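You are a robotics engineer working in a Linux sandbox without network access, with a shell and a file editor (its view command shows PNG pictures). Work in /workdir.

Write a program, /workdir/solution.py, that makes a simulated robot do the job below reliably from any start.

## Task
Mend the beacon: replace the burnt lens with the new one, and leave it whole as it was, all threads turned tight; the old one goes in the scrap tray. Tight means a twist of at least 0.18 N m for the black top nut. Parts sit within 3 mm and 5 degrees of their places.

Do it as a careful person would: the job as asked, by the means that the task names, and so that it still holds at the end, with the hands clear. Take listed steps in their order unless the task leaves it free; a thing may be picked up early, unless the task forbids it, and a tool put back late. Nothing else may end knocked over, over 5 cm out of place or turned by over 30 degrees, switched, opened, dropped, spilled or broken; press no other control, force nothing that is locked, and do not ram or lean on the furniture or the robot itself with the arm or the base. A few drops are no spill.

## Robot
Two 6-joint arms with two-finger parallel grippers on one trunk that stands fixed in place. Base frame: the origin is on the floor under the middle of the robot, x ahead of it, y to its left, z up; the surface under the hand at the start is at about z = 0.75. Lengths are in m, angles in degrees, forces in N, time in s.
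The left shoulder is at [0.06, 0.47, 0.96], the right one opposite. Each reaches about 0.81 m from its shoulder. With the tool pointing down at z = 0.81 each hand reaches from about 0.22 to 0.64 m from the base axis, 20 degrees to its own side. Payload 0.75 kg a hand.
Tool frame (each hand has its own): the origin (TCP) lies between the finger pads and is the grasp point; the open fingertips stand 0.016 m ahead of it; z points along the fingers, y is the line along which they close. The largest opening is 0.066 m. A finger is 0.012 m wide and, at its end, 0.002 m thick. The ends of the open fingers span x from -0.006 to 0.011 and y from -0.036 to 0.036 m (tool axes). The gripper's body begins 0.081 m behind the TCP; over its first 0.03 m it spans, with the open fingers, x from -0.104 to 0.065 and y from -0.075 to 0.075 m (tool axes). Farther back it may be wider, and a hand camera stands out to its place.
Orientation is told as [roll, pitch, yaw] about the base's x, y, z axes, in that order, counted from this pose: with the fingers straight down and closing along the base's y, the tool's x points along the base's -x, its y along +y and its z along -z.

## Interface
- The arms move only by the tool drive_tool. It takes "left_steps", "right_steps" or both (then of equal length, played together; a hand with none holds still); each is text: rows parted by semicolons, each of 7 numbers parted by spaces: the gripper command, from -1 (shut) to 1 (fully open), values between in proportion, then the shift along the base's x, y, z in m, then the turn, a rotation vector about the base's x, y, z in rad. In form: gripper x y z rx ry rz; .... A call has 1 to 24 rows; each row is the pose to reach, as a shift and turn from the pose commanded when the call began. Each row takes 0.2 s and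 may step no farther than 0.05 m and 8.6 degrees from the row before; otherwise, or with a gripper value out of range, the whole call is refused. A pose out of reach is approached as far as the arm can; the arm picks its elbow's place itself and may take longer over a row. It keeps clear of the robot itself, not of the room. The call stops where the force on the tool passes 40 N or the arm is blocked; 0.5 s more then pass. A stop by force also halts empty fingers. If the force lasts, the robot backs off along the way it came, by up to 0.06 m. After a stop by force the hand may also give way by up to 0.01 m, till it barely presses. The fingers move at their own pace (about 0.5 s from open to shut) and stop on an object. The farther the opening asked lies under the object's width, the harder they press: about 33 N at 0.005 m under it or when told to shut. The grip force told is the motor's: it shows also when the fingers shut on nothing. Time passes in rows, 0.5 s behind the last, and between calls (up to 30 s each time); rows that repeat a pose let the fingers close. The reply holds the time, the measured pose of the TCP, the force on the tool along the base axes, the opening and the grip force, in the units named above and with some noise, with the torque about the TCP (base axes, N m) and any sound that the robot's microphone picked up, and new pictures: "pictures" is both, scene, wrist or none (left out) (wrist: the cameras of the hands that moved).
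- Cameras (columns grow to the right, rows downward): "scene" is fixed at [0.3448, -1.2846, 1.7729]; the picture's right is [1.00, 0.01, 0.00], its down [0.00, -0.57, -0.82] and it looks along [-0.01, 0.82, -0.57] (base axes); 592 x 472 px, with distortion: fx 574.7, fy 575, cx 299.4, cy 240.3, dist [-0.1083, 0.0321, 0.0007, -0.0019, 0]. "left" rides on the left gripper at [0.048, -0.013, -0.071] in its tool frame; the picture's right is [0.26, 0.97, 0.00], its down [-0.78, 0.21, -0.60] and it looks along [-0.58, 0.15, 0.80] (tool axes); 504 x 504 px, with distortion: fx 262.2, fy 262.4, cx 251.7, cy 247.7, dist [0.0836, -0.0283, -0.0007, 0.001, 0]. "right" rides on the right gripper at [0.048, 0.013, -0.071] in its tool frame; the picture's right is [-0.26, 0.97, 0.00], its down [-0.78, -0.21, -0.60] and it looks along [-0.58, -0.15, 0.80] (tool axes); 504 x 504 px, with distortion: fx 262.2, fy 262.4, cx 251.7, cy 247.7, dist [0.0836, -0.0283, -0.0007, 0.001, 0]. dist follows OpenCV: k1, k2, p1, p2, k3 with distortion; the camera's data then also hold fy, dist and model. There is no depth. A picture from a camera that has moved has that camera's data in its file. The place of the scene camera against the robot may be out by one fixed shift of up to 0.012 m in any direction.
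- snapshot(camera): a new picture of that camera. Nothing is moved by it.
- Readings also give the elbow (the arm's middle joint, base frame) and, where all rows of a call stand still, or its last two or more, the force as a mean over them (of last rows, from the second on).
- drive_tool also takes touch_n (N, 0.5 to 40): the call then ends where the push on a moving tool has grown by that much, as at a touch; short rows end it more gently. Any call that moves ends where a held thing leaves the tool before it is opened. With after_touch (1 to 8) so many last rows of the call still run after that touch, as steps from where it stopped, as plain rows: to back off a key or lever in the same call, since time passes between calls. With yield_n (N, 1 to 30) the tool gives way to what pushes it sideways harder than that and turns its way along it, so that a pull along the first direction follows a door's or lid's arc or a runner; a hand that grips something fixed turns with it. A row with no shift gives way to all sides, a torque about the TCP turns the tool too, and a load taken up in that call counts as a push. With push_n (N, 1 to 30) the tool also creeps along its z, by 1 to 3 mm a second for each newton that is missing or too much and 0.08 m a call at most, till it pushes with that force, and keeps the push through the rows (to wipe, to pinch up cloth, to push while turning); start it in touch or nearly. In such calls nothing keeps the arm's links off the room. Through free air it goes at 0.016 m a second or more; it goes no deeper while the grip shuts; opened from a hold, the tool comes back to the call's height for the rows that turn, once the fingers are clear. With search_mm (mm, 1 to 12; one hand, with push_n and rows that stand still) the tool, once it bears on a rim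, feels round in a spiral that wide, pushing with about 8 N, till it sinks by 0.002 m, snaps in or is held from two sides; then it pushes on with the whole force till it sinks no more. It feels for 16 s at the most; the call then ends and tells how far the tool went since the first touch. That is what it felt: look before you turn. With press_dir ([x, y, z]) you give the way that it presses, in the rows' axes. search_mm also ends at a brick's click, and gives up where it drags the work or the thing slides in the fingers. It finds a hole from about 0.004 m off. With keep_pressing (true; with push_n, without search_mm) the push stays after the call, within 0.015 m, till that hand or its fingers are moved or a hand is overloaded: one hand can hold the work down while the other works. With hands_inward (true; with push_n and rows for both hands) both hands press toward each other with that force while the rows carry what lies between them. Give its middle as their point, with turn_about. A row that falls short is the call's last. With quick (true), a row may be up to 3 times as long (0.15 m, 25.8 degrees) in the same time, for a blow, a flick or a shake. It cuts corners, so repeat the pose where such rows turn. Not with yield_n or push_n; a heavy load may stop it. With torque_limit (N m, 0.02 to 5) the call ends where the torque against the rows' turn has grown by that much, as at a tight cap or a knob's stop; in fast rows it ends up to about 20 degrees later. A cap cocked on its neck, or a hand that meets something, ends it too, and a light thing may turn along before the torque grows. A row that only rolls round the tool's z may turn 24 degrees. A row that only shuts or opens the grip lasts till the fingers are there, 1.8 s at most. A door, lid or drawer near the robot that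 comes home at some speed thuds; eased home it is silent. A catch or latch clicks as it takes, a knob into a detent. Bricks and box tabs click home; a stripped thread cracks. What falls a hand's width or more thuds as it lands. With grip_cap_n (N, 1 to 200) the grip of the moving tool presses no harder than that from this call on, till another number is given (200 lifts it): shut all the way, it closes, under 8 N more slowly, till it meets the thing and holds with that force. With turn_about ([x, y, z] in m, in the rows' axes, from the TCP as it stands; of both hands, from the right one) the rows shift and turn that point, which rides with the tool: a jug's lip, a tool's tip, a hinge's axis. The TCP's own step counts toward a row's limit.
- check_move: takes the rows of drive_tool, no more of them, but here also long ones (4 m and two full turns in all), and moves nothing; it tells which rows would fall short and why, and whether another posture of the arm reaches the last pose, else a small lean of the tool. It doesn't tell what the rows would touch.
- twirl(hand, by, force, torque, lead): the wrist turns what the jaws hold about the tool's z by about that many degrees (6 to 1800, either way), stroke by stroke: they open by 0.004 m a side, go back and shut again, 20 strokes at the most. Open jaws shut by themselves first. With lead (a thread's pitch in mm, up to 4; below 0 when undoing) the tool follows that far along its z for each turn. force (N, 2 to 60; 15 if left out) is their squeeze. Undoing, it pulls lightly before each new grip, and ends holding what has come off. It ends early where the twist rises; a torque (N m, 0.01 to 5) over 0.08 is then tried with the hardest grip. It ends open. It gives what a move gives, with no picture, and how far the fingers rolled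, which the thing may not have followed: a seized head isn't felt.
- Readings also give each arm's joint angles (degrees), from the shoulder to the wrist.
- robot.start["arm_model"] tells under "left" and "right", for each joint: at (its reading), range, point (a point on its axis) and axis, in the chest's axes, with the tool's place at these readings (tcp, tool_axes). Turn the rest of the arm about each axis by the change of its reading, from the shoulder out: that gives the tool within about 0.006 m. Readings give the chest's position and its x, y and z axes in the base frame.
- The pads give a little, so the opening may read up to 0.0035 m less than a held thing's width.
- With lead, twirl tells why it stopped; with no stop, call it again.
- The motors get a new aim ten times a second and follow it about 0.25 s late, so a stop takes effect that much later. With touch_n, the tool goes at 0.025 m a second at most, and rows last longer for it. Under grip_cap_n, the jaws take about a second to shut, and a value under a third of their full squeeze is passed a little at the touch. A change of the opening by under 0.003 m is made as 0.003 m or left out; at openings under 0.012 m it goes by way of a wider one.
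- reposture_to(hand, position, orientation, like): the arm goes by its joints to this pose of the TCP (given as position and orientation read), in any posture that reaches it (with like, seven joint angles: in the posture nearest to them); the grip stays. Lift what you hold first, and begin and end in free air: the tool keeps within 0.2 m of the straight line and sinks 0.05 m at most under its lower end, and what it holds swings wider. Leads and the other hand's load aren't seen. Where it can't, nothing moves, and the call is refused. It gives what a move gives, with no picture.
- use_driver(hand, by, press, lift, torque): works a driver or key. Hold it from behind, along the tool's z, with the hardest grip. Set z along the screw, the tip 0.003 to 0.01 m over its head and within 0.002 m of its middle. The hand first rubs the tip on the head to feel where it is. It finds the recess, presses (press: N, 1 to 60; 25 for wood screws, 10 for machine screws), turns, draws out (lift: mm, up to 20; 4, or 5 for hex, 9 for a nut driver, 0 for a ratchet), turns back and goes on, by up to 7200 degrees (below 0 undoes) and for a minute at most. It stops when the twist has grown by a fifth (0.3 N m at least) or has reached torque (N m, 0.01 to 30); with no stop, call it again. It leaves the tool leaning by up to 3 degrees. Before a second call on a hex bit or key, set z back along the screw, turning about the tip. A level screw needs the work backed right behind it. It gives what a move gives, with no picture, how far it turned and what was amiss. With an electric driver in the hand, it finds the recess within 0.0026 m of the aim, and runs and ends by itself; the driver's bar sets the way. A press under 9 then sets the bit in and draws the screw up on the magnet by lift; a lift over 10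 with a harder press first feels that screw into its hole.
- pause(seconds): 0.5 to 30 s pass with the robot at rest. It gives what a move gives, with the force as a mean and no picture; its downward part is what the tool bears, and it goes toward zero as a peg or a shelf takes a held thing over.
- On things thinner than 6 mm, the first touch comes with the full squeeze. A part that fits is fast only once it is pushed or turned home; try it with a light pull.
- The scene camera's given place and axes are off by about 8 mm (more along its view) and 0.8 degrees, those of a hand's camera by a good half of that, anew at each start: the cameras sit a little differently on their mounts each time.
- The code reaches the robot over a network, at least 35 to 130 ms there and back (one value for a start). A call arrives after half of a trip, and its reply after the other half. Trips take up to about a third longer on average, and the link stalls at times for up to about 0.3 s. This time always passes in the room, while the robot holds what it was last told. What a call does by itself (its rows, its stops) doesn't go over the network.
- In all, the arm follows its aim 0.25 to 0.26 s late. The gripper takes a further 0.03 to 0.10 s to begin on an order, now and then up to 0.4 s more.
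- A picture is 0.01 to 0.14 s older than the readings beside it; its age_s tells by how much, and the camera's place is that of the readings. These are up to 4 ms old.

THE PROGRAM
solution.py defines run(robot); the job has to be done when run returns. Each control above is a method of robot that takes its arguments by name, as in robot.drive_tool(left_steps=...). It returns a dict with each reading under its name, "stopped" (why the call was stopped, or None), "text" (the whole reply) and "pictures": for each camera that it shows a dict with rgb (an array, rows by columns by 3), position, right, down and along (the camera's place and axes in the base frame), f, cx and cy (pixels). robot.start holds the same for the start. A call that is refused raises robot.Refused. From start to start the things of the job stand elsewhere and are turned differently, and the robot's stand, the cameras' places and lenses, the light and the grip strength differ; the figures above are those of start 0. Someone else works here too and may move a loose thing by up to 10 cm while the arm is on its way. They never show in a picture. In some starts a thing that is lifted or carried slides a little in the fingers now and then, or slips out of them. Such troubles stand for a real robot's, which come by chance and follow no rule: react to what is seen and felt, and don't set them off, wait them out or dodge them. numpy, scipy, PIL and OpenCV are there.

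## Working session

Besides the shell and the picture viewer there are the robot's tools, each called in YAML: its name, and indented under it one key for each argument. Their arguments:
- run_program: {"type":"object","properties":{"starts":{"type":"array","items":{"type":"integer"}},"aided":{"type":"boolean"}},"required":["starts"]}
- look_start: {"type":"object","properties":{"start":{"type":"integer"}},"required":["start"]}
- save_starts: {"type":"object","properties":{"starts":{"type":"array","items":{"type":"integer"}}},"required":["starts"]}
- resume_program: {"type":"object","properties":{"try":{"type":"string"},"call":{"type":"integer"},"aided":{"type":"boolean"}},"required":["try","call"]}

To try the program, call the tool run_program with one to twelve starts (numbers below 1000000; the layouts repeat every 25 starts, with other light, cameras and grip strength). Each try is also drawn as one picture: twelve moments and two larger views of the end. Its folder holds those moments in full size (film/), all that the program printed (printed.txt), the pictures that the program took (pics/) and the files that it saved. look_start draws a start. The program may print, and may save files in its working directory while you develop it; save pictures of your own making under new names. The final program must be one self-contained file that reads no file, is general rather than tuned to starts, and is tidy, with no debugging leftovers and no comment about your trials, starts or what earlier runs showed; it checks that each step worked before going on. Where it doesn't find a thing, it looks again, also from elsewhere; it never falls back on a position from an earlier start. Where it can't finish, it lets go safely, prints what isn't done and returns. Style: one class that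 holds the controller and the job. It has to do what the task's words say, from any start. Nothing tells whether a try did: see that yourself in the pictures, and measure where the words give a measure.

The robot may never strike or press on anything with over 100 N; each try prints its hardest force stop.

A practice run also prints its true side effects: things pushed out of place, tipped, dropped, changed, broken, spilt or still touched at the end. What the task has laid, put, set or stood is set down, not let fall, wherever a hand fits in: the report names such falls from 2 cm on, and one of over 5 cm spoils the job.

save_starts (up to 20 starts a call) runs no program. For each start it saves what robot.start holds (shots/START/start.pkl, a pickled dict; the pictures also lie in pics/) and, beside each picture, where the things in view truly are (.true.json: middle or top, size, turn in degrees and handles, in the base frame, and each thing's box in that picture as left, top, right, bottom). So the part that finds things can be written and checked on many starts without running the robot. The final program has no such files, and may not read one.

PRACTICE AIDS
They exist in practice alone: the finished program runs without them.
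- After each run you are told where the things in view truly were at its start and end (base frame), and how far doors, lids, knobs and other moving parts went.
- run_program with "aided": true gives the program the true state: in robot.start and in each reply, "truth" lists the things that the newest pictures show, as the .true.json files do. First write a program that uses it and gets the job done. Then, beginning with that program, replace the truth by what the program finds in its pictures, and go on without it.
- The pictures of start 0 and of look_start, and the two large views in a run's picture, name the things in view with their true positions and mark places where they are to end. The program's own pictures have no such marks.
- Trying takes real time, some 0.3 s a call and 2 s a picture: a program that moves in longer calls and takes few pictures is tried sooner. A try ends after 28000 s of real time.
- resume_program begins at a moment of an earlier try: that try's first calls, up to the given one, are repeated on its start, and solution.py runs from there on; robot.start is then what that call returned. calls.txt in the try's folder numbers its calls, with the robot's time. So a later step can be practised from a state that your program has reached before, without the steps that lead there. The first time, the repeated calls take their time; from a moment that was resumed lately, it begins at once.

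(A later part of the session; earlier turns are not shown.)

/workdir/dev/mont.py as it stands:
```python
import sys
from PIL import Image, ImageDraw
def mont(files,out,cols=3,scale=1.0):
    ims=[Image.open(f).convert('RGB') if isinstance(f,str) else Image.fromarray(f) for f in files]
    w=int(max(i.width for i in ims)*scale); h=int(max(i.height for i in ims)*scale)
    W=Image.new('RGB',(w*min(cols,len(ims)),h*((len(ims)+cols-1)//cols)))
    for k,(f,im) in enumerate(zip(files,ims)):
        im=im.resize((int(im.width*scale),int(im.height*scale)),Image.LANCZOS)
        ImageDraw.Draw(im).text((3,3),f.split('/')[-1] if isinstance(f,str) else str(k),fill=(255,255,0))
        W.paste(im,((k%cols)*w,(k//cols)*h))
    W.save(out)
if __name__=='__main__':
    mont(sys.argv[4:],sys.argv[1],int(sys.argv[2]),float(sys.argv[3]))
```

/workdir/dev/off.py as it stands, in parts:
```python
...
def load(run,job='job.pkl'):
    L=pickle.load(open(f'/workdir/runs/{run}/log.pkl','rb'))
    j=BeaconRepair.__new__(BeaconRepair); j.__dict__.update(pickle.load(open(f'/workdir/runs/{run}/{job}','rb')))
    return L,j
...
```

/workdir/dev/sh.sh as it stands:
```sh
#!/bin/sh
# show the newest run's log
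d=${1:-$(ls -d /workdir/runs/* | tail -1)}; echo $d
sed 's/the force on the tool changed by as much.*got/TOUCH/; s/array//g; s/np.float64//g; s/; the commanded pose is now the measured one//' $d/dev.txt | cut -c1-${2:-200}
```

```bash
cd /workdir && python dev/mont.py v/m19.png 2 1.5 runs/019_start19/pics/019_left.png runs/019_start19/pics/025_left.png; ls runs/019_start19/pics; cat dev/e11.py dev/e10.py dev/e8.py; cat summ.py
```

```text
000_left.json
000_left.png
000_right.json
000_right.png
000_scene.json
000_scene.png
007_left.json
007_left.png
010_left.json
010_left.png
014_left.json
014_left.png
019_left.json
019_left.png
025_left.json
025_left.png
RESUME='/workdir/runs/017_start2/job.pkl'
def body(r,j):
    h=H(r,j); a=h.a
    def roll(deg,step=8,**k):
        n=int(np.ceil(abs(deg)/step)); return j.drive(a,[a.q+np.r_[0,0,0,0,0,np.radians(deg)*(i+1)/n] for i in range(n)],**k)
    def rep(m,o):
        t={t['name']:t for t in r.truth.values()}; n=t['black top nut']; b=t['beacon base']
        log(m,r.n,'J6 %.1f'%np.degrees(a.q[5]),'z %.1f'%mm(j.tool(a)[:3,3]-j.beacon()[:3,3])[2],'w',a.width,'F',a.force,'M',o['left_torque'][2],'lag %.2f'%np.degrees(backward(a,a.command,a.q)-a.q)[5],'nut',n['yaw'],'base',b['yaw'],o.get('heard',''))
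    C=np.array([0,0,.006])
    def regrip(hd):
        j.set_grip(a,.2); j.move(a,h.at(.20,hd)); j.move(a,h.at(.181,hd),pace=.005); j.aim(a,C,j.beacon()[:3,3],.0005); rep('shut',j.set_grip(a,-1,grip_cap_n=200))
    j.move(a,shifted(j.tool(a),.03*UP)); j.loosen(.002,.05); j.stack=['green','burnt','red','sounder','nut']; h.see()
    regrip(-.3)
    for k in range(5): rep('undo',roll(4))
    for k in range(5): rep('undo',roll(16))
    rep('do',roll(-40))
    for k in range(14): rep('do',roll(-10,step=4))
    regrip(1.5)
    for k in range(6): rep('do',roll(-20,step=4))
    j.set_grip(a,1)
run=wrap(body)
def body(r,j):
    h=H(r,j); a=h.a
    for hd,b in j.arms.items():
        f=j.calibrate_camera(b,make_view(r.start['pictures'][hd])); log(hd,f.score,b.mount[:3,3]*1e3)
    for b in j.arms.values(): log(mm(forward(b,b.q)[0][:3,3])); j.anchor(b); log(mm(forward(b,b.q)[0][:3,3]),np.degrees(backward(b,b.command,b.q)-b.q))
    b={t['name']:t for t in r.start['truth']}['beacon base']; j.state[18:]=[*b['centre'][:2],np.radians(b['yaw'])]
    j.move(j.arms['right'],pose(tool_rotation(0),[.33,-.27,1.05]))
    j.move(a,h.at(.28)); h.see(40); j.move(a,h.at(.24,-.9,d=(.03,.03))); h.see(10); j.move(a,h.at(.21,.5,.2)); h.see(10)
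    H0=-np.pi/2
    j.move(a,h.at(.21,H0)); h.see()
    def roll(deg,step=8,**k):
        n=int(np.ceil(abs(deg)/step)); return j.drive(a,[a.q+np.r_[0,0,0,0,0,np.radians(deg)*(i+1)/n] for i in range(n)],**k)
    def rep(m,o):
        t={t['name']:t for t in r.truth.values()}; n=t['black top nut']; b=t['beacon base']
        log(m,r.n,'J6 %.1f'%np.degrees(a.q[5]),'tcp',mm(j.tool(a)[:3,3]-j.beacon()[:3,3]),'w',a.width,'F',a.force,'M',o['left_torque'],'g',o['left_finger_force'],'nut',n['centre'],n['yaw'],n['tilt'],'base',b['centre'][:2],b['yaw'])
    C=np.array([0,0,.006])
    j.move(a,h.at(.181,H0)); j.aim(a,C,j.beacon()[:3,3],.0005); h.see()
    for i in range(13):
        o=j.set_grip(a,-1,grip_cap_n=20); rep('shut',o)
        if i==0:
            rep('  turn',roll(180))
        else: rep('  turn',roll(180))
        if a.width<.02: return
        if i>=11:
            rep('  pull',j.move(a,shifted(j.tool(a),.003*UP)))
            if i==12: break
        j.set_grip(a,0.2); roll(-180); log('     back',mm(j.tool(a)[:3,3]-j.beacon()[:3,3]),np.degrees(a.sag))
        if np.linalg.norm(j.tool(a)[:2,3]-j.beacon()[:2,3])>.004: return
        if i%3==2 or i==11: j.loosen(.002,.03); h.see(); j.move(a,pose(h.at(.181+i*.0005,H0)[:3,:3],h.at(.181+i*.0005)[:3,3])); j.aim(a,C,j.beacon()[:3,3],.0007)
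    rep('lift',j.move(a,shifted(j.tool(a),.02*UP),pace=.005)); a.held=pose(np.diag([-1,1,-1.]),[0,0,.025]); j.stack.pop()
    j.move(a,h.at(.215,0)); h.see(name='nut'); j.set_grip(a,-1); save(j,f'job_{r.n}.pkl')
    for off in (0,.001,.002,.003):
        if a.width<.02: return
        h.enter('nut',off); j.move(a,shifted(j.tool(a),.015*UP),pace=.005)
    h.enter('nut'); j.set_grip(a,-1)
run=wrap(body)
RESUME='/workdir/runs/009_start9/job.pkl'
def body(r,j):
    a=j.arms['left']
    def tr(*names): log('   T',[(t['name'][-10:],t['centre'],t['yaw'],t['tilt']) for t in r.truth.values() if any(n in t['name'] for n in names+('base',))])
    def foot(): return apply(j.tool(a),a.held[:3,3])-j.beacon()[:3,3]
    def st(m): log(m,r.n,'foot',mm(foot()),'tilt',np.degrees((j.tool(a)@a.held)[:2,2]),'w',a.width,'F',a.force)
    def see(span=0,name=None):
        v=j.look(a); p=None
        if name:
            p=j.see_part(v,name,v.T@inverse(a.mount)@a.held,spread=(.004,.05)); a.held=a.mount@p.T
            log('   held %.2f'%p.score,mm(a.held[:3,3]),np.degrees(a.held[:2,2]),[round(float(p.miss[p.good&(p.edges[:,10]==g)].mean()),2) for g in range(5)])
            v.blind|=cover(v,apply(p.T,np.vstack([LENS_R*ring(24),LENS_R*ring(24)+HEIGHT[name]*UP])))
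        f=j.see_beacon(v,span); overlay(v,[f,p],r.n)
        log('  ',r.n,'score %.2f'%f.score,f.count,mm(j.learn(v,f)) if f.score>.6 else '',mm(j.state[18:]), 'direct',mm(apply(inverse(f.T),p.T[:3,3])@j.beacon()[:3,:3].T) if p else '')
    def at(z,hd=0,lean=0,d=(0,0)): return pose(tool_rotation(hd,lean),j.beacon()[:3,3]+[*d,z])
    j.covariance[:9,:9]+=np.diag(np.r_[[.02]*6,[.003]*3])**2; j.loosen(.02,.3)
    see(); j.move(a,at(.24,-.8)); see(6); j.move(a,at(.22,.5,.15)); see(6)
    def pick(name,d):
        P=pose(position=j.beacon()[:3,3]+[*d,0]); h=HEIGHT[name]
        j.move(a,at(.23,d=d)); j.move(a,at(h+.04,d=d))
        v=j.look(a); p=j.see_part(v,name,P,30); overlay(v,[p],r.n); P=v.T@p.T; log('part %.2f'%p.score,mm(P[:3,3]-j.beacon()[:3,3]),np.degrees(P[:2,2]))
        T=pose(tool_rotation(0),P[:3,3]+(h-.002)*UP); j.move(a,T); j.aim(a,FINGER_TIP,P[:3,3],.001)
        j.set_grip(a,-1,grip_cap_n=25); a.held=inverse(j.tool(a))@P; st('picked')
        j.move(a,at(.23,d=d)); see(name=name)
    def over(z,d=(0,0)):
        R=turn(np.cross((j.tool(a)@a.held)[:3,2],UP))@(j.tool(a)@a.held)[:3,:3]
        return pose(R,j.beacon()[:3,3]+[*d,z])@inverse(a.held)
    pick('red',(.124,.101))
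    j.move(a,over(.19,(.04,0))); see(name='red')
    j.move(a,over(.19)); see(name='red')
    for off in (0,.001,.002,0,-.0015):
        j.move(a,over(.180,(off,0))); j.move(a,over(.170,(off,0)),pace=.005); st('hover'); j.loosen(.001,.01); see(name='red')
        n=r.n; j.aim(a,a.held[:3,3],j.beacon()[:3,3]+[off,0,0]); st('aimed %g in %d'%(off,r.n-n))
        o=j.move(a,shifted(j.tool(a),-.016*UP),pace=.003,touch_n=4); st('down'); j.loosen(.001,.01); see(name='red'); tr('red')
        if o['stopped'] and foot()[2]>.163:
            o=j.drive(a,[a.q]*2,push_n=6,search_mm=4); st('searched'); j.loosen(.002,.02); see(name='red'); tr('red')
        j.move(a,shifted(j.tool(a),(.182-foot()[2])*UP),pace=.01)
    j.set_grip(a,-1)
run=wrap(body)
import json,pickle
for s in range(25):
    T={}
    for c in ['scene','left','right']:
        for t in json.load(open(f'shots/{s}/pics/000_{c}.true.json'))['things']:
            T[t['name']+(str(t.get('centre')) if t['name'] in('hard drive',) else '')]=t
    d=pickle.load(open(f'shots/{s}/start.pkl','rb'))
    print('==',s, d['left_position'],d['right_position'],d['chest position'], d['pictures']['scene']['position'],d['pictures']['scene']['along'])
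    for n,t in T.items():
        if any(k in n for k in ['lens','beacon','nut','sounder','scrap tray']):
            print('   ',n,t.get('centre'),t.get('size'),t.get('yaw'))
    print('    other:',[(n[:18],t.get('centre',t.get('top'))[:2]) for n,t in T.items() if not any(k in n for k in ['lens','beacon','nut','sounder','scrap'])])
```

View /workdir/v/m19.png

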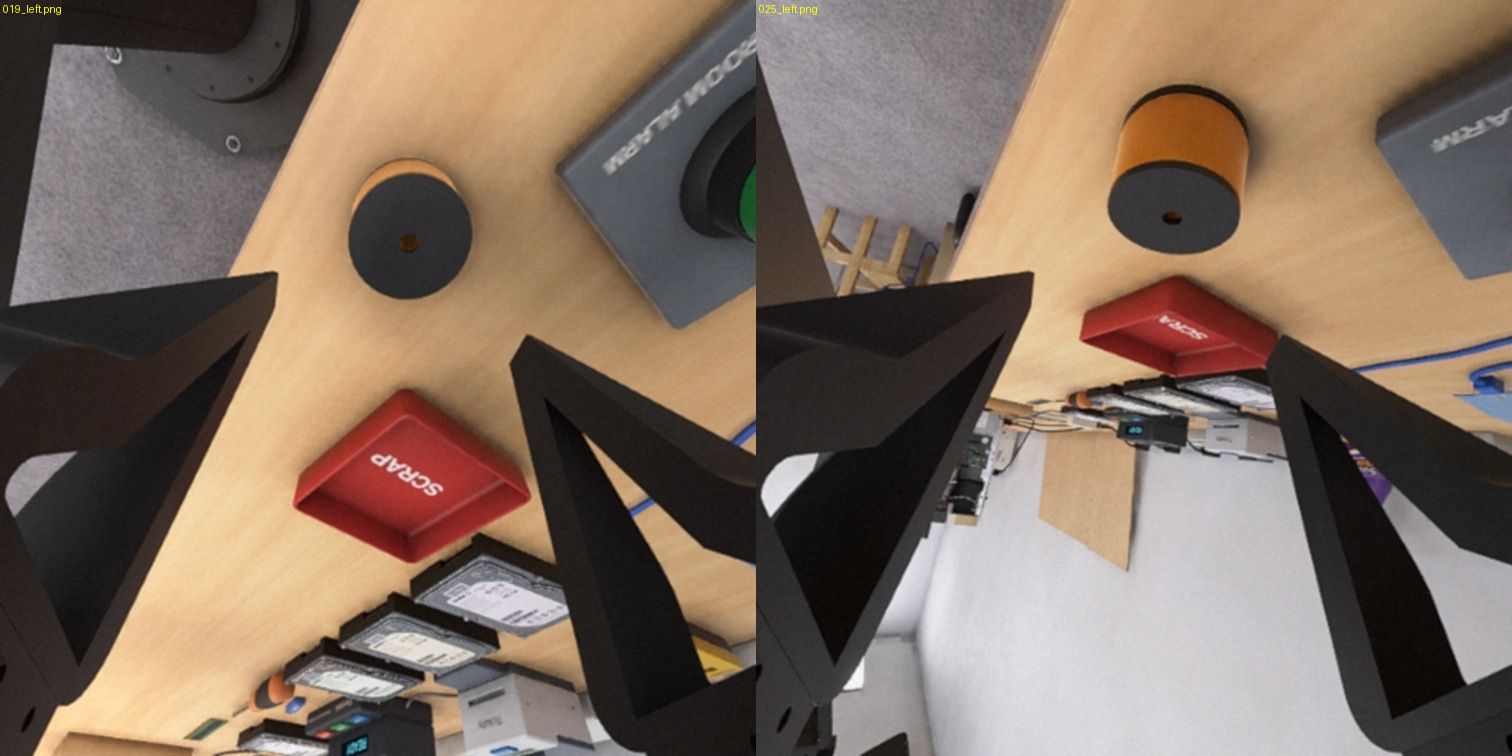

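```bash
cd /workdir && python - <<'E'
import json,pickle,numpy as np
for s in range(25):
    T={}
    for c in ['scene','left','right']:
        for t in json.load(open(f'shots/{s}/pics/000_{c}.true.json'))['things']:
            T[t['name']]=t
    d=pickle.load(open(f'shots/{s}/start.pkl','rb'))
    B=T['beacon base'];L=T.get('new lens');R=T['scrap tray']
    def ds(t): 
        p=np.array(t['centre'][:2]); return '%.2f/%.2f'%(np.linalg.norm(p-[.06,.47]),np.linalg.norm(p-[.06,-.47]))
    print(s,'B',B['centre'],round(B['yaw']),ds(B),'| L',L['centre'],L.get('tilt'),ds(L),'| T',R['centre'][:2],round(R['yaw']),ds(R), 'hands',d['left_position'],d['right_position'][:2])
print(T.keys())
d=pickle.load(open(f'shots/0/start.pkl','rb'));print(d['arm_model'])
E
```

```text
0 B [0.427, -0.008, 0.833] -82 0.60/0.59 | L [0.496, 0.155, 0.766] 0 0.54/0.76 | T [0.437, -0.159] -86 0.73/0.49 hands [0.323, 0.1454, 1.0263] [0.3188, -0.1528]
1 B [0.357, 0.035, 0.863] -69 0.53/0.59 | L [0.357, 0.044, 0.766] 0 0.52/0.59 | T [0.354, -0.247] -80 0.77/0.37 hands [0.335, 0.1131, 1.0257] [0.3164, -0.1572]
2 B [0.29, 0.099, 0.833] -65 0.44/0.61 | L [0.272, 0.286, 0.766] 0 0.28/0.79 | T [0.257, -0.097] -90 0.60/0.42 hands [0.3063, 0.2863, 1.1542] [0.2879, -0.0083]
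3 B [0.36, 0.066, 0.833] -85 0.50/0.61 | L [0.343, 0.194, 0.766] 0 0.40/0.72 | T [0.405, -0.218] -129 0.77/0.43 hands [0.3666, 0.2009, 1.0269] [0.3269, -0.1335]
4 B [0.407, 0.04, 0.833] -114 0.55/0.62 | L [0.451, 0.211, 0.766] 0 0.47/0.79 | T [0.357, -0.153] -108 0.69/0.43 hands [0.3113, 0.168, 1.0558] [0.3374, -0.1024]
5 B [0.406, 0.008, 0.833] -75 0.58/0.59 | L [0.447, 0.194, 0.766] 0 0.48/0.77 | T [0.475, -0.215] -103 0.80/0.49 hands [0.2726, 0.0989, 1.0838] [0.3247, -0.1384]
6 B [0.266, -0.065, 0.833] -73 0.57/0.45 | L [0.24, 0.113, 0.766] 0 0.40/0.61 | T [0.311, -0.254] -101 0.77/0.33 hands [0.3508, 0.0327, 1.0238] [0.3849, -0.2581]
7 B [0.501, -0.085, 0.833] -114 0.71/0.59 | L [0.508, 0.026, 0.766] 0 0.63/0.67 | T [0.415, -0.324] -101 0.87/0.38 hands [0.3442, 0.0806, 1.0249] [0.2975, -0.1927]
8 B [0.319, -0.093, 0.833] -107 0.62/0.46 | L [0.401, -0.003, 0.766] 0 0.58/0.58 | T [0.353, -0.313] -125 0.84/0.33 hands [0.2886, 0.0079, 1.0246] [0.3192, -0.2706]
9 B [0.289, 0.106, 0.833] -80 0.43/0.62 | L [0.33, 0.205, 0.766] 0 0.38/0.73 | T [0.355, -0.117] -83 0.66/0.46 hands [0.3164, 0.2741, 1.142] [0.2864, -0.0316]
10 B [0.348, 0.157, 0.863] -137 0.43/0.69 | L [0.351, 0.169, 0.766] 0 0.42/0.70 | T [0.357, -0.109] 78 0.65/0.47 hands [0.3291, 0.2593, 1.0793] [0.2864, -0.0297]
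11 B [0.285, 0.153, 0.833] -151 0.39/0.66 | L [0.391, 0.222, 0.766] 0 0.41/0.77 | T [0.295, -0.069] -102 0.59/0.46 hands [0.3118, 0.2805, 1.1338] [0.2869, 0.0129]
12 B [0.39, 0.182, 0.863] -83 0.44/0.73 | L [0.388, 0.175, 0.766] 0 0.44/0.72 | T [0.348, -0.009] 100 0.56/0.54 hands [0.3227, 0.2663, 1.0699] [0.287, 0.0028]
13 B [0.307, 0.008, 0.833] -58 0.52/0.54 | L [0.304, 0.188, 0.766] 0 0.37/0.70 | T [0.342, -0.147] -91 0.68/0.43 hands [0.3221, 0.147, 1.0555] [0.3375, -0.1003]
14 B [0.287, 0.132, 0.833] -88 0.41/0.64 | L [0.632, 0.113, 0.768] 1 0.67/0.82 | T [0.286, -0.061] -102 0.58/0.47 hands [0.3133, 0.2783, 1.1447] [0.2871, 0.0074]Traceback (most recent call last):
  File "<stdin>", line 8, in <module>
KeyError: 'scrap tray'
```

```bash
cd /workdir && python dev/mont.py v/m.png 4 0.8 $(for s in 0 1 14 18; do echo shots/$s/pics/000_scene.png; done) $(for s in 0 1 14 18; do echo shots/$s/pics/000_left.png; done) $(for s in 0 1 14 18; do echo shots/$s/pics/000_right.png; done)
```

```text
(no output)
```

View /workdir/v/m.png

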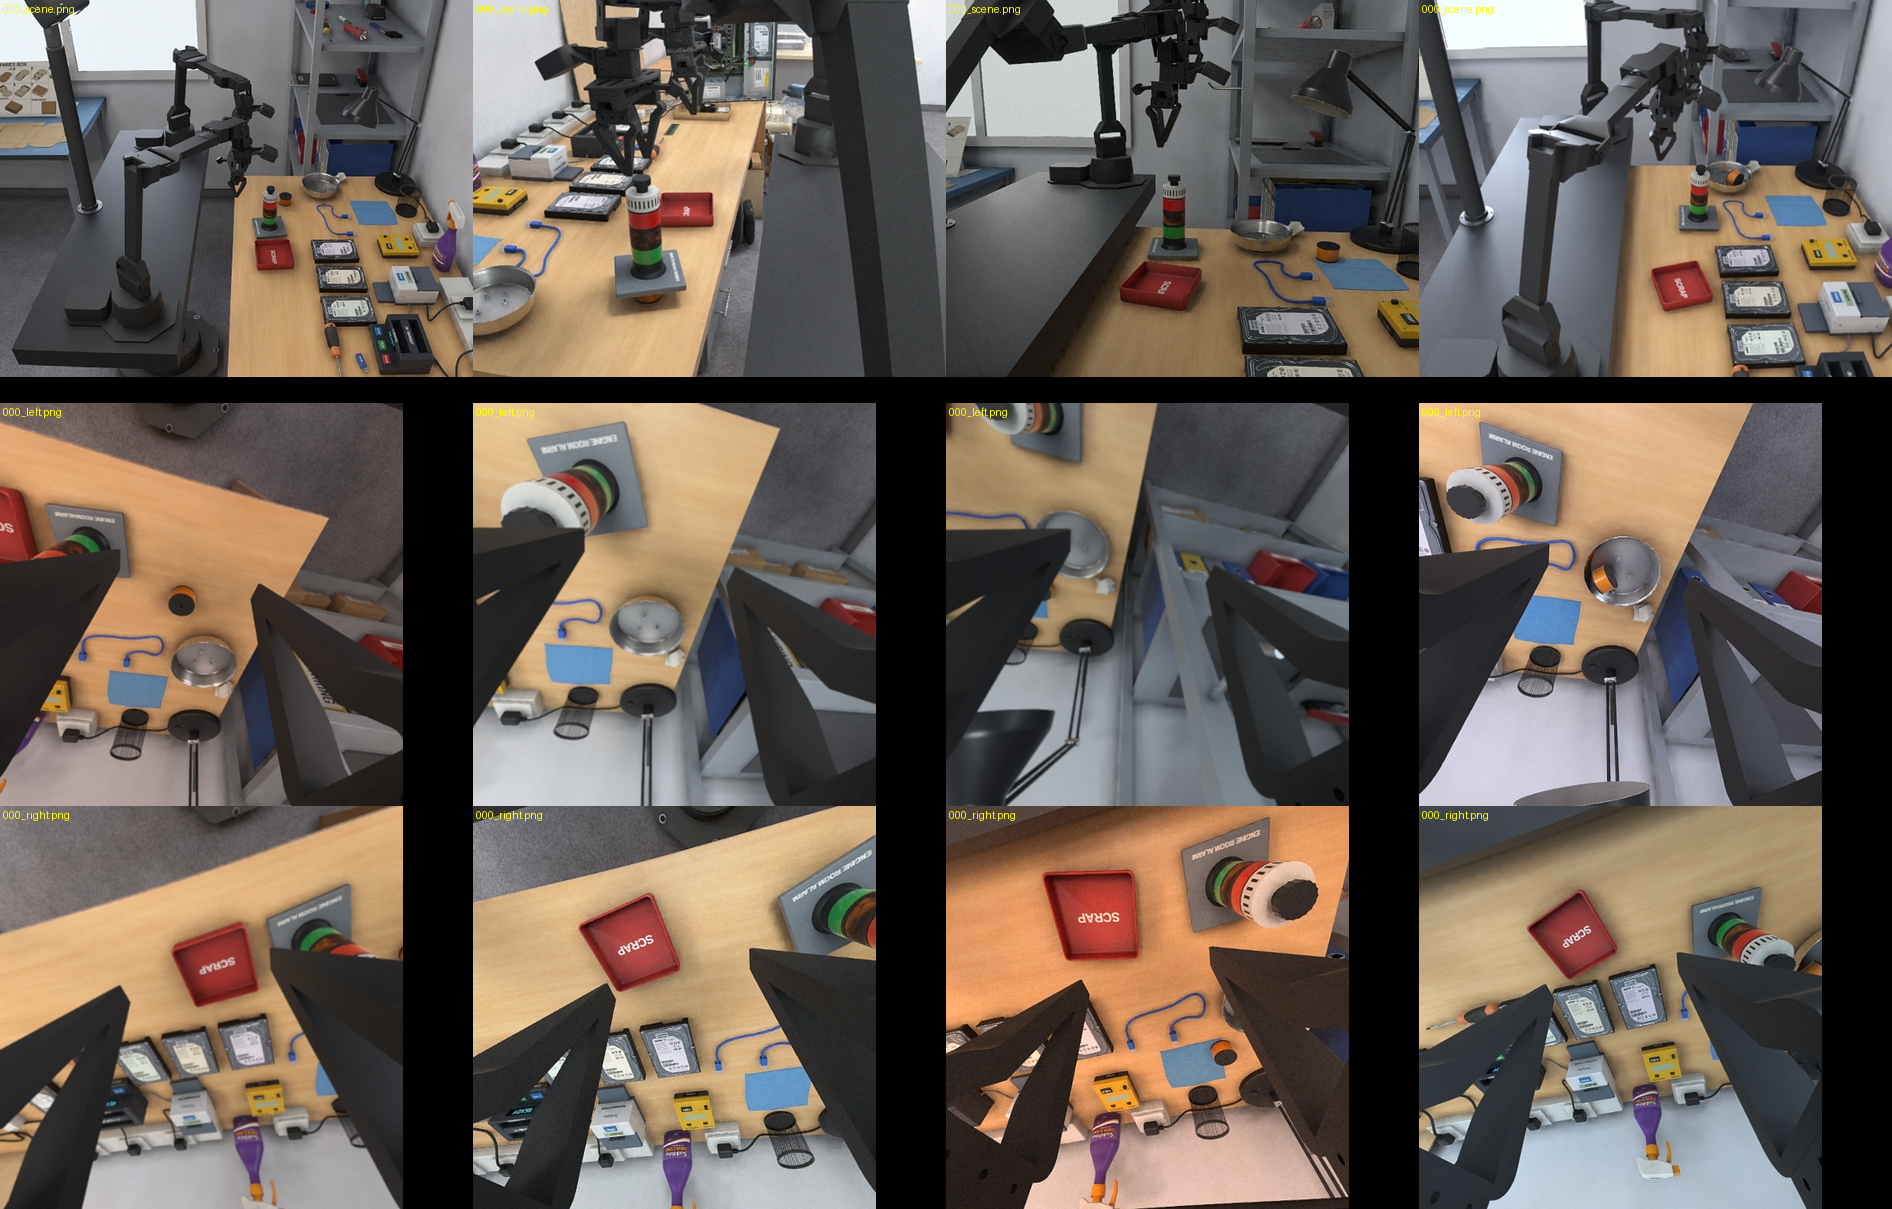

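```bash
cd /workdir && python - <<'E'
import json,pickle,numpy as np
for s in range(14,25):
    T={}
    for c in ['scene','left','right']:
        for t in json.load(open(f'shots/{s}/pics/000_{c}.true.json'))['things']:
            T[t['name']]=t
    d=pickle.load(open(f'shots/{s}/start.pkl','rb'))
    no={'centre':[0,0,0],'yaw':0}
    B=T['beacon base'];L=T.get('new lens',no);R=T.get('scrap tray',no)
    def ds(t): 
        p=np.array(t['centre'][:2]); return '%.2f/%.2f'%(np.linalg.norm(p-[.06,.47]),np.linalg.norm(p-[.06,-.47]))
    print(s,'B',B['centre'],round(B['yaw']),ds(B),'| L',L['centre'],L.get('tilt'),ds(L),'| T',R['centre'][:2],round(R['yaw']),ds(R), 'hands',d['left_position'],d['right_position'][:2])
T={}
for c in ['scene','left','right']:
    for t in json.load(open(f'shots/18/pics/000_{c}.true.json'))['things']: T[t['name']]=t
for t in T.values(): print({k:v for k,v in t.items() if k!='box'})
d=pickle.load(open(f'shots/0/start.pkl','rb'));print(d['arm_model']['left'])
E
```

```text
14 B [0.287, 0.132, 0.833] -88 0.41/0.64 | L [0.632, 0.113, 0.768] 1 0.67/0.82 | T [0.286, -0.061] -102 0.58/0.47 hands [0.3133, 0.2783, 1.1447] [0.2871, 0.0074]
15 B [0.395, 0.24, 0.833] -117 0.41/0.79 | L [0.608, 0.184, 0.77] 9 0.62/0.85 | T [0, 0] 0 0.47/0.47 hands [0.3138, 0.4332, 1.1165] [0.3949, -0.4705]
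16 B [0.439, -0.078, 0.833] -80 0.67/0.55 | L [0.44, 0.02, 0.766] 0 0.59/0.62 | T [0.454, -0.249] -104 0.82/0.45 hands [0.3373, 0.1056, 1.0257] [0.3558, -0.2193]
17 B [0.337, -0.041, 0.833] -104 0.58/0.51 | L [0.375, 0.135, 0.766] 0 0.46/0.68 | T [0.372, -0.242] -106 0.78/0.39 hands [0.3439, 0.0772, 1.025] [0.3153, -0.1592]
18 B [0.382, 0.096, 0.833] -92 0.49/0.65 | L [0.508, 0.253, 0.789] 90 0.50/0.85 | T [0.323, -0.173] -75 0.69/0.40 hands [0.3507, 0.2286, 1.0785] [0.2785, -0.0768]
19 B [0.407, 0.132, 0.833] -98 0.48/0.69 | L [0.307, 0.034, 0.766] 180 0.50/0.56 | T [0.419, -0.108] 174 0.68/0.51 hands [0.2761, 0.2222, 1.1559] [0.3453, -0.0698]
20 B [0.355, 0.028, 0.833] -97 0.53/0.58 | L [0.366, 0.124, 0.766] 0 0.46/0.67 | T [0.282, -0.232] -95 0.74/0.33 hands [0.3286, 0.1319, 1.026] [0.2611, -0.125]
21 B [0.404, 0.084, 0.833] -122 0.52/0.65 | L [0.494, 0.208, 0.766] 0 0.51/0.81 | T [0.442, -0.111] -70 0.70/0.52 hands [0.3138, 0.1649, 1.1064] [0.3388, -0.0975]
22 B [0.267, 0.067, 0.833] -102 0.45/0.58 | L [0.302, 0.142, 0.766] 0 0.41/0.66 | T [0.258, -0.131] -91 0.63/0.39 hands [0.3923, 0.2898, 1.0519] [0.2796, -0.0703]
23 B [0.488, 0.125, 0.833] -102 0.55/0.73 | L [0.472, 0.218, 0.766] 0 0.48/0.80 | T [0.386, -0.149] -88 0.70/0.46 hands [0.3439, 0.239, 1.0721] [0.2758, -0.0855]
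24 B [0.439, 0.135, 0.833] -51 0.51/0.71 | L [0.443, 0.295, 0.766] 0 0.42/0.86 | T [0.369, -0.084] -119 0.63/0.49 hands [0.2841, 0.2115, 1.1435] [0.3509, -0.0247]
{'name': 'beacon base', 'centre': [0.382, 0.096, 0.833], 'size': [0.11, 0.11, 0.166], 'yaw': -92.0, 'tilt': 0, 'foot_top_z': [0.75, 0.916]}
{'name': 'green lens', 'centre': [0.382, 0.096, 0.802], 'size': [0.05, 0.05, 0.032], 'yaw': -92.0, 'tilt': 0, 'foot_top_z': [0.786, 0.818]}
{'name': 'new lens', 'centre': [0.508, 0.253, 0.789], 'size': [0.05, 0.05, 0.032], 'yaw': 43.0, 'tilt': 90, 'foot_top_z': [0.757, 0.821]}
{'name': 'red lens', 'centre': [0.382, 0.096, 0.866], 'size': [0.05, 0.05, 0.032], 'yaw': -92.0, 'tilt': 0, 'foot_top_z': [0.85, 0.882]}
{'name': 'white sounder', 'centre': [0.382, 0.096, 0.894], 'size': [0.05, 0.05, 0.024], 'yaw': -92.0, 'tilt': 0, 'foot_top_z': [0.882, 0.906]}
{'name': 'black top nut', 'centre': [0.382, 0.096, 0.917], 'size': [0.028, 0.028, 0.022], 'yaw': -92.0, 'tilt': 0, 'foot_top_z': [0.906, 0.928]}
{'name': 'burnt lens', 'centre': [0.382, 0.096, 0.834], 'size': [0.05, 0.05, 0.032], 'yaw': -92.0, 'tilt': 0, 'foot_top_z': [0.818, 0.85]}
{'name': 'col scrap', 'top': [0.323, -0.173, 0.754], 'size': [0.114, 0.114], 'yaw': -75.0}
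{'name': 'case screw', 'centre': [0.5, 0.305, 0.768], 'size': [0.007, 0.008, 0.009], 'yaw': -70.0, 'tilt': 0, 'foot_top_z': [0.764, 0.773]}
{'name': 'scrap tray', 'centre': [0.323, -0.173, 0.764], 'size': [0.12, 0.12, 0.028], 'yaw': -75.0, 'tilt': 0, 'foot_top_z': [0.75, 0.778]}
{'name': 'steel parts dish', 'centre': [0.49, 0.285, 0.771], 'size': [0.15, 0.146, 0.042], 'yaw': -90.0, 'tilt': 0, 'foot_top_z': [0.75, 0.792]}
{'name': 'patch lead', 'centre': [0.503, 0.109, 0.753], 'corners': [[0.551, 0.01, 0.756], [0.518, 0.181, 0.753], [0.466, 0.174, 0.753], [0.508, 0.017, 0.753]], 'top_z': 0.756}
{'name': 'hard drive', 'centre': [0.492, -0.085, 0.76], 'size': [0.102, 0.147, 0.02], 'yaw': -89.0, 'tilt': 0, 'foot_top_z': [0.75, 0.77]}
{'name': 'left patch plug', 'centre': [0.568, 0.11, 0.757], 'size': [0.014, 0.014, 0.034], 'yaw': -90.0, 'tilt': 90, 'foot_top_z': [0.75, 0.764]}
{'name': 'paper ball', 'centre': [0.588, 0.362, 0.768], 'corners': [[0.61, 0.372, 0.766], [0.588, 0.387, 0.771], [0.564, 0.362, 0.771], [0.585, 0.34, 0.763]], 'top_z': 0.786}
{'at': [51.01, 12.35, 0.0, 80.38, -0.01, 88.48, 50.8], 'range': [[-175.0, 175.0], [-104.0, 70.0], [0.0, 0.0], [2.0, 178.0], [-175.0, 175.0], [-105.0, 126.0], [-175.0, 175.0]], 'point': [[0.06, 0.47, -0.048], [0.06, 0.47, 0.0], [0.06, 0.47, 0.0], [0.137, 0.3749, 0.2803], [0.2627, 0.2196, 0.2708], [0.3255, 0.142, 0.266], [0.3241, 0.1437, 0.1613]], 'axis': [[0.0, 0.0, -1.0], [0.7772, 0.6292, 0.0], [0.0, 0.0, 0.0], [0.7772, 0.6292, 0.0], [-0.6285, 0.7764, 0.0476], [0.7773, 0.6292, 0.0002], [0.0132, -0.0165, 0.9998]], 'slides': [False, False, False, False, False, False, False], 'tcp': [0.323, 0.1453, 0.0663], 'tool_axes': [[-0.9999, 0.0028, 0.0124], [0.003, 0.9999, 0.0165], [-0.0124, 0.0165, -0.9998]]}
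```

```bash
cd /workdir && ls runs; cat runs/019_start1/printed.txt | head -30; sh dev/sh.sh runs/019_start1 260 | tail -50; sh dev/sh.sh runs/018_start2 220 | tail -40
```

```text
003_start9
004_start18
004_start2
004_start6
004_start8
005_start9
006_start9
007_start28
007_start9
008_start9
009_start9
010_start9
011_start9
012_start9
013_start9
014_start2
015_start2
016_start2
017_start2
018_start2
019_start1
019_start19
runs/019_start1
   #1 reposture_to {'hand': 'left', 'position': [0.3361368426918499, 0.11163156911579186, 1.0319662992080092], 'orientation': [-0.06862077491735255, 0.06757722230070422, -0.20757762788556836], 'like': [52.33737989663556, 19.281249781004604, 0.0, 70.39268138734
   #2 reposture_to {'hand': 'right', 'position': [0.3178658085655848, -0.15535672727794791, 1.0325183989065656], 'orientation': [0.23416395917552704, -0.2517539453263657, 0.20533396094981604], 'like': [50.680012061369276, 9.663416122558228, 0.0, 84.05349963674
   5  score 0.87 [-0.00  0.00  0.00  0.00  0.00 -0.00] 
   7  score 0.89 [ 0.01 -0.02  0.09 -0.01  0.01  0.01] 
   10  score 0.95 [ 0.23 -0.07 -0.40 -0.08 -0.06 -0.33] 
every row is in reach
0.15 0 0.78 left hand would fall short: row 10, 11 (row 10: the arm would meet the robot's body; short by 0.005 m and 0.0 degrees; no clear posture reaches the last pose from here)
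0.15 0 0.84 left hand would fall short: row 11 (row 11: the arm would meet the robot's body; short by 0.007 m and 0.0 degrees; no clear posture reaches the last pose from here)
0.15 1.57 0.78 left hand would fall short: row 9, 10, 11 (row 9: the arm would meet the robot's body; short by 0.016 m and 0.0 degrees; no clear posture reaches the last pose from here)
0.15 1.57 0.84 left hand would fall short: row 10, 11 (row 10: the arm would meet the robot's body; short by 0.015 m and 0.0 degrees; no clear posture reaches the last pose from here; it does with the tool turned by [0.0, 30.0, 0.0] degrees about the base axes
0.15 -2.9 0.78 left hand would fall short: row 1, 2, 3, 4, 5, 6, 7, 8, 9, 10, 11 (row 1: joint 6 at its end (1 is at the shoulder); short by 0.048 m and 71.0 degrees; no clear posture reaches the last pose from here)
0.15 -2.9 0.84 left hand would fall short: row 1, 2, 3, 4, 5, 6, 7, 8, 9, 10, 11 (row 1: joint 6 at its end (1 is at the shoulder); short by 0.048 m and 71.0 degrees; no clear posture reaches the last pose from here)
   12  score 0.87 [-0.08  0.22 -0.01  0.02 -0.04  0.07] 
shut 17 tcp [  1.86  -2.41 150.74] w 0.0484 F [ 0.50  1.70  2.00] [-0.07 -1.11 -0.92 -0.03 -0.11  0.00]
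   T [('eacon base', [0.357, 0.035, 0.863], -69.0, 0), ('new lens', [0.358, 0.044, 0.766], -69.0, 0)]
lift 18 tcp [  0.73  -0.17 156.26] w 0.0484 F [ -2.50   3.80 -15.20] [-0.07 -1.26 -1.24 -0.03 -0.18  0.00]
   T [('eacon base', [0.356, 0.038, 0.868], -69.0, 1), ('new lens', [0.357, 0.045, 0.766], -69.0, 0)]
lift 19 tcp [  2.16  -3.20 160.54] w 0.0484 F [ -1.60   3.90 -14.90] [-0.07 -1.69 -1.11 -0.06 -0.21  0.00]
   T [('eacon base', [0.358, 0.034, 0.873], -69.0, 0), ('new lens', [0.357, 0.045, 0.766], -69.0, 0)]
lift 20 tcp [  2.08  -2.03 155.56] w 0.0484 F [  3.10  -3.90 -13.10] [-0.07 -2.11 -1.56  0.05  0.21  0.03]
   T [('eacon base', [0.358, 0.035, 0.868], -69.0, 0), ('new lens', [0.357, 0.045, 0.766], -69.0, 0)]
   #21 pause {'seconds': 1} []
pause 21 tcp [  1.94  -1.89 155.44] w 0.0484 F [  2.40  -3.20 -13.70] [-0.07 -2.11 -1.56  0.05  0.21  0.03]
   T [('eacon base', [0.358, 0.035, 0.867], -69.0, 0), ('new lens', [0.357, 0.045, 0.766], -69.0, 0)]
aside 23 tcp [   3.02  117.56  157.64] w 0.0484 F [  3.30  -4.40 -13.70] [ 0.10 -3.00 -1.38 -0.13  0.13  0.18]
   T [('eacon base', [0.359, 0.154, 0.87], -69.0, 0), ('new lens', [0.362, 0.081, 0.766], -80.0, 0)]
   #25 drive_tool {'touch_n': 6} ["stopped in row 8 (left hand): TOUCH"]
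down 25 tcp [   2.20  118.66  151.43] w 0.0484 F [-0.90  2.60 -3.00] [ 0.10 -3.00 -1.38 -0.13  0.13  0.18]
   T [('eacon base', [0.358, 0.155, 0.864], -68.0, 1), ('new lens', [0.362, 0.081, 0.766], -80.0, 0)]
   #26 reposture_to {'hand': 'left', 'position': [0.36308110393894477, 0.1466290658848425, 0.9623579093336008], 'orientation': [-0.5602470932340933, -5.14309947242514, -44.36005646608993], 'like': [46.59653811353961, 17.850045950191557, 0.0, 90.72537603251608,
anchor 26 tcp [   2.20  118.67  151.62] w 0.0484 F [  2.10  -2.10 -12.50] [ 0.10 -3.00 -1.38 -0.13  0.13  0.18]
   T [('eacon base', [0.358, 0.155, 0.864], -68.0, 1), ('new lens', [0.362, 0.081, 0.766], -80.0, 0)]
open 27 tcp [   4.69  118.44  164.18] w 0.0659 F [-0.30  0.10 -1.10] [ 0.10 -2.38 -1.38 -0.10  0.13  0.18]
   T [('eacon base', [0.348, 0.157, 0.844], -70.0, 17), ('new lens', [0.362, 0.058, 0.766], -78.0, 0)]
calls 29
runs/018_start2
   #1 pause {'seconds': 0.5} []
   3  score 0.89 [ 0.16  0.13  1.65  0.28 -0.09 -0.05] 
shut 10 J6 39.1 z 177.4 w 0.026 F [ 0.50 -1.30  5.00] M -0.08 lag 2.09 nut 16.0 base -68.0 
undo 11 J6 42.8 z 177.4 w 0.026 F [-0.20  1.70  2.20] M -0.31 lag 2.58 nut 20.0 base -68.0 
undo 12 J6 46.8 z 177.4 w 0.026 F [-2.00  1.40  1.30] M -0.27 lag 2.61 nut 24.0 base -68.0 
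undo 13 J6 50.7 z 177.4 w 0.026 F [-0.70  1.40  1.70] M -0.28 lag 2.66 nut 28.0 base -68.0 
undo 14 J6 55.0 z 177.4 w 0.026 F [-1.30  1.10 -0.30] M -0.14 lag 2.42 nut 32.0 base -68.0 
undo 15 J6 59.5 z 177.4 w 0.026 F [-1.40  1.20  0.50] M -0.19 lag 1.96 nut 36.0 base -68.0 
undo 16 J6 75.8 z 177.5 w 0.026 F [ 0.20  0.60 -0.10] M -0.08 lag 1.78 nut 52.0 base -68.0 
undo 17 J6 91.7 z 177.5 w 0.0258 F [-1.60  2.30 -0.50] M -0.07 lag 1.98 nut 68.0 base -68.0 
undo 18 J6 108.3 z 177.6 w 0.0258 F [-1.40  0.30 -0.30] M -0.05 lag 1.38 nut 85.0 base -68.0 
undo 19 J6 124.3 z 177.6 w 0.0258 F [-0.60 -0.30  0.20] M -0.07 lag 1.54 nut 101.0 base -68.0 
undo 20 J6 140.0 z 177.6 w 0.0258 F [-1.20  0.80 -0.10] M -0.08 lag 1.87 nut 116.0 base -68.0 
do 21 J6 101.4 z 177.5 w 0.0258 F [-1.70 -0.20  5.50] M 0.07 lag 0.06 nut 78.0 base -68.0 
do 22 J6 91.0 z 177.4 w 0.0258 F [-0.90  0.80  6.40] M 0.12 lag 0.48 nut 67.0 base -68.0 
do 23 J6 80.8 z 177.4 w 0.0258 F [-0.10 -0.10  6.70] M 0.08 lag 0.57 nut 57.0 base -68.0 
do 24 J6 70.5 z 177.4 w 0.0258 F [-0.90  2.10  5.40] M 0.19 lag 0.75 nut 47.0 base -68.0 
do 25 J6 60.5 z 177.3 w 0.0258 F [-0.70 -0.10  6.90] M 0.19 lag 0.74 nut 38.0 base -68.0 
do 26 J6 50.2 z 177.3 w 0.0258 F [ 0.70 -1.70  4.70] M 0.31 lag 1.03 nut 28.0 base -68.0 
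do 27 J6 40.3 z 177.2 w 0.0258 F [-1.70  0.30  2.70] M 0.35 lag 0.84 nut 19.0 base -68.0 
do 28 J6 29.7 z 177.1 w 0.0255 F [-0.20 -0.70  1.60] M 0.42 lag 1.46 nut 15.0 base -68.0 
do 29 J6 19.9 z 176.9 w 0.0255 F [-1.10 -1.40  3.90] M 0.51 lag 1.00 nut 8.0 base -68.0 
do 30 J6 9.7 z 176.8 w 0.0255 F [-0.20  0.50  0.50] M 0.55 lag 1.26 nut 0.0 base -69.0 
do 31 J6 -0.2 z 176.7 w 0.0258 F [-1.10 -0.20  3.70] M 0.69 lag 1.05 nut -8.0 base -71.0 
do 32 J6 -10.5 z 176.7 w 0.0258 F [ 0.60 -0.40  3.70] M 0.58 lag 1.40 nut -13.0 base -74.0 
do 33 J6 -21.1 z 176.7 w 0.026 F [-2.50  0.70 -0.60] M 0.5 lag 1.91 nut -14.0 base -75.0 
do 34 J6 -31.5 z 176.6 w 0.0255 F [-0.10  0.40  0.70] M 0.4 lag 2.11 nut -14.0 base -75.0 
do 35 J6 -41.3 z 176.5 w 0.0258 F [-3.00 -0.40  0.80] M 0.46 lag 1.81 nut -16.0 base -76.0 
shut 46 J6 -172.7 z 178.3 w 0.0258 F [-0.50 -0.10  4.70] M -0.09 lag 1.81 nut -16.0 base -76.0 
do 47 J6 -172.8 z 178.3 w 0.0258 F [-1.00  0.10  2.60] M 0.21 lag 1.47 nut -16.0 base -76.0 
do 48 J6 -172.9 z 178.3 w 0.0258 F [-0.10 -1.40  0.60] M 0.21 lag 1.39 nut -16.0 base -76.0 
do 49 J6 -173.0 z 178.3 w 0.0258 F [ 0.40 -2.00  2.90] M 0.13 lag 1.41 nut -16.0 base -76.0 
do 50 J6 -173.1 z 178.3 w 0.0258 F [-0.10 -1.50  1.90] M 0.07 lag 1.95 nut -16.0 base -76.0 
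do 51 J6 -173.0 z 178.3 w 0.0258 F [-0.50 -0.10  1.60] M -0.08 lag 1.96 nut -16.0 base -76.0 
do 52 J6 -173.0 z 178.3 w 0.0258 F [-0.40  0.60  0.80] M -0.08 lag 1.96 nut -16.0 base -76.0 
calls 53
```

```bash
cd /workdir && python - <<'E'
import json,pickle,numpy as np,collections
names=collections.Counter()
for s in range(25):
    T={}
    for c in ['scene','left','right']:
        for t in json.load(open(f'shots/{s}/pics/000_{c}.true.json'))['things']:
            T[t['name']]=t
    names.update(T.keys())
    d=pickle.load(open(f'shots/{s}/start.pkl','rb'))
    f=lambda n:(T[n]['centre'][:2],T[n].get('yaw')) if n in T else None
    print(s,f('steel parts dish'),f('patch lead'),'scene',np.round(d['pictures']['scene']['position'],2),np.round(d['pictures']['scene']['along'],2))
print(names)
E
python dev/mont.py v/m.png 3 1.05 $(for s in 2 7 8 14 15 17; do echo shots/$s/pics/000_scene.png; done)
```

```text
0 ([0.64, 0.235], -90.0) ([0.652, 0.059], None) scene [ 0.34 -1.28  1.77] [-0.01  0.82 -0.57]
1 ([0.59, 0.135], -90.0) ([0.602, -0.041], None) scene [0.15 0.62 1.21] [ 0.14 -0.9  -0.42]
2 ([0.49, 0.335], -90.0) ([0.503, 0.159], None) scene [ 0.16 -0.94  1.41] [ 0.01  0.88 -0.47]
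3 ([0.59, 0.235], -90.0) ([0.602, 0.059], None) scene [-0.32 -0.85  1.53] [ 0.54  0.69 -0.48]
4 ([0.59, 0.285], -90.0) ([0.602, 0.109], None) scene [ 0.14 -1.65  2.1 ] [ 0.09  0.81 -0.58]
5 None None scene [0.26 1.03 1.43] [ 0.05 -0.9  -0.44]
6 ([0.49, 0.185], -90.0) ([0.502, 0.009], None) scene [-0.9  -0.79  1.8 ] [ 0.7   0.49 -0.52]
7 ([0.64, 0.135], -90.0) ([0.652, -0.041], None) scene [ 0.21 -0.86  1.19] [ 0.18  0.92 -0.35]
8 ([0.54, 0.135], -90.0) ([0.552, -0.041], None) scene [ 0.53 -0.87  1.17] [-0.32  0.88 -0.35]
9 ([0.54, 0.335], -90.0) None scene [0.34 0.81 1.12] [-0.16 -0.95 -0.27]
10 ([0.54, 0.235], -90.0) ([0.553, 0.059], None) scene [-0.34  0.45  1.15] [ 0.8  -0.55 -0.23]
11 ([0.49, 0.285], -90.0) ([0.503, 0.109], None) scene [0.71 0.04 1.54] [-0.61  0.11 -0.78]
12 ([0.54, 0.285], -90.0) ([0.552, 0.109], None) scene [ 0.32 -0.63  1.08] [-0.09  0.97 -0.24]
13 ([0.54, 0.235], -90.0) ([0.552, 0.059], None) scene [-0.28 -0.56  1.1 ] [ 0.67  0.72 -0.18]
14 ([0.49, 0.185], -90.0) ([0.502, 0.009], None) scene [ 0.36 -0.73  1.09] [-0.07  0.97 -0.23]
15 None None scene [ 0.74 -0.73  1.44] [-0.42  0.76 -0.5 ]
16 ([0.64, 0.185], -90.0) ([0.652, 0.009], None) scene [ 0.82 -0.64  1.27] [-0.59  0.65 -0.48]
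17 ([0.54, 0.185], -90.0) ([0.552, 0.009], None) scene [-0.29 -0.55  1.26] [ 0.69  0.62 -0.38]
18 ([0.49, 0.285], -90.0) ([0.503, 0.109], None) scene [ 0.27 -0.94  1.55] [-0.    0.83 -0.56]
19 ([0.59, 0.185], -90.0) ([0.602, 0.009], None) scene [ 0.66 -0.3   1.56] [-0.47  0.36 -0.81]
20 ([0.49, 0.185], -90.0) ([0.502, 0.009], None) scene [-0.21  0.48  1.25] [ 0.58 -0.72 -0.38]
21 None None scene [ 0.75 -1.19  1.78] [-0.26  0.78 -0.57]
22 ([0.49, 0.185], -90.0) ([0.502, 0.009], None) scene [ 0.31 -0.89  1.55] [-0.12  0.79 -0.6 ]
23 ([0.64, 0.285], -90.0) None scene [0.43 0.73 1.21] [-0.09 -0.92 -0.39]
24 None ([0.603, 0.159], None) scene [-0.35  0.42  1.15] [ 0.85 -0.48 -0.23]
Counter({'beacon base': 25, 'green lens': 25, 'new lens': 25, 'red lens': 25, 'white sounder': 25, 'black top nut': 25, 'burnt lens': 25, 'col scrap': 25, 'scrap tray': 24, 'hard drive': 22, 'steel parts dish': 21, 'patch lead': 20, 'case screw': 16, 'right patch plug': 8, 'left patch plug': 7, 'paper ball': 4, 'torch': 1, 'cross screwdriver': 1, 'usb stick': 1, 'dock test button': 1, 'dock clone button': 1, 'dock erase button': 1, 'memory module': 1, 'flat screwdriver': 1, 'desk lamp': 1})
```

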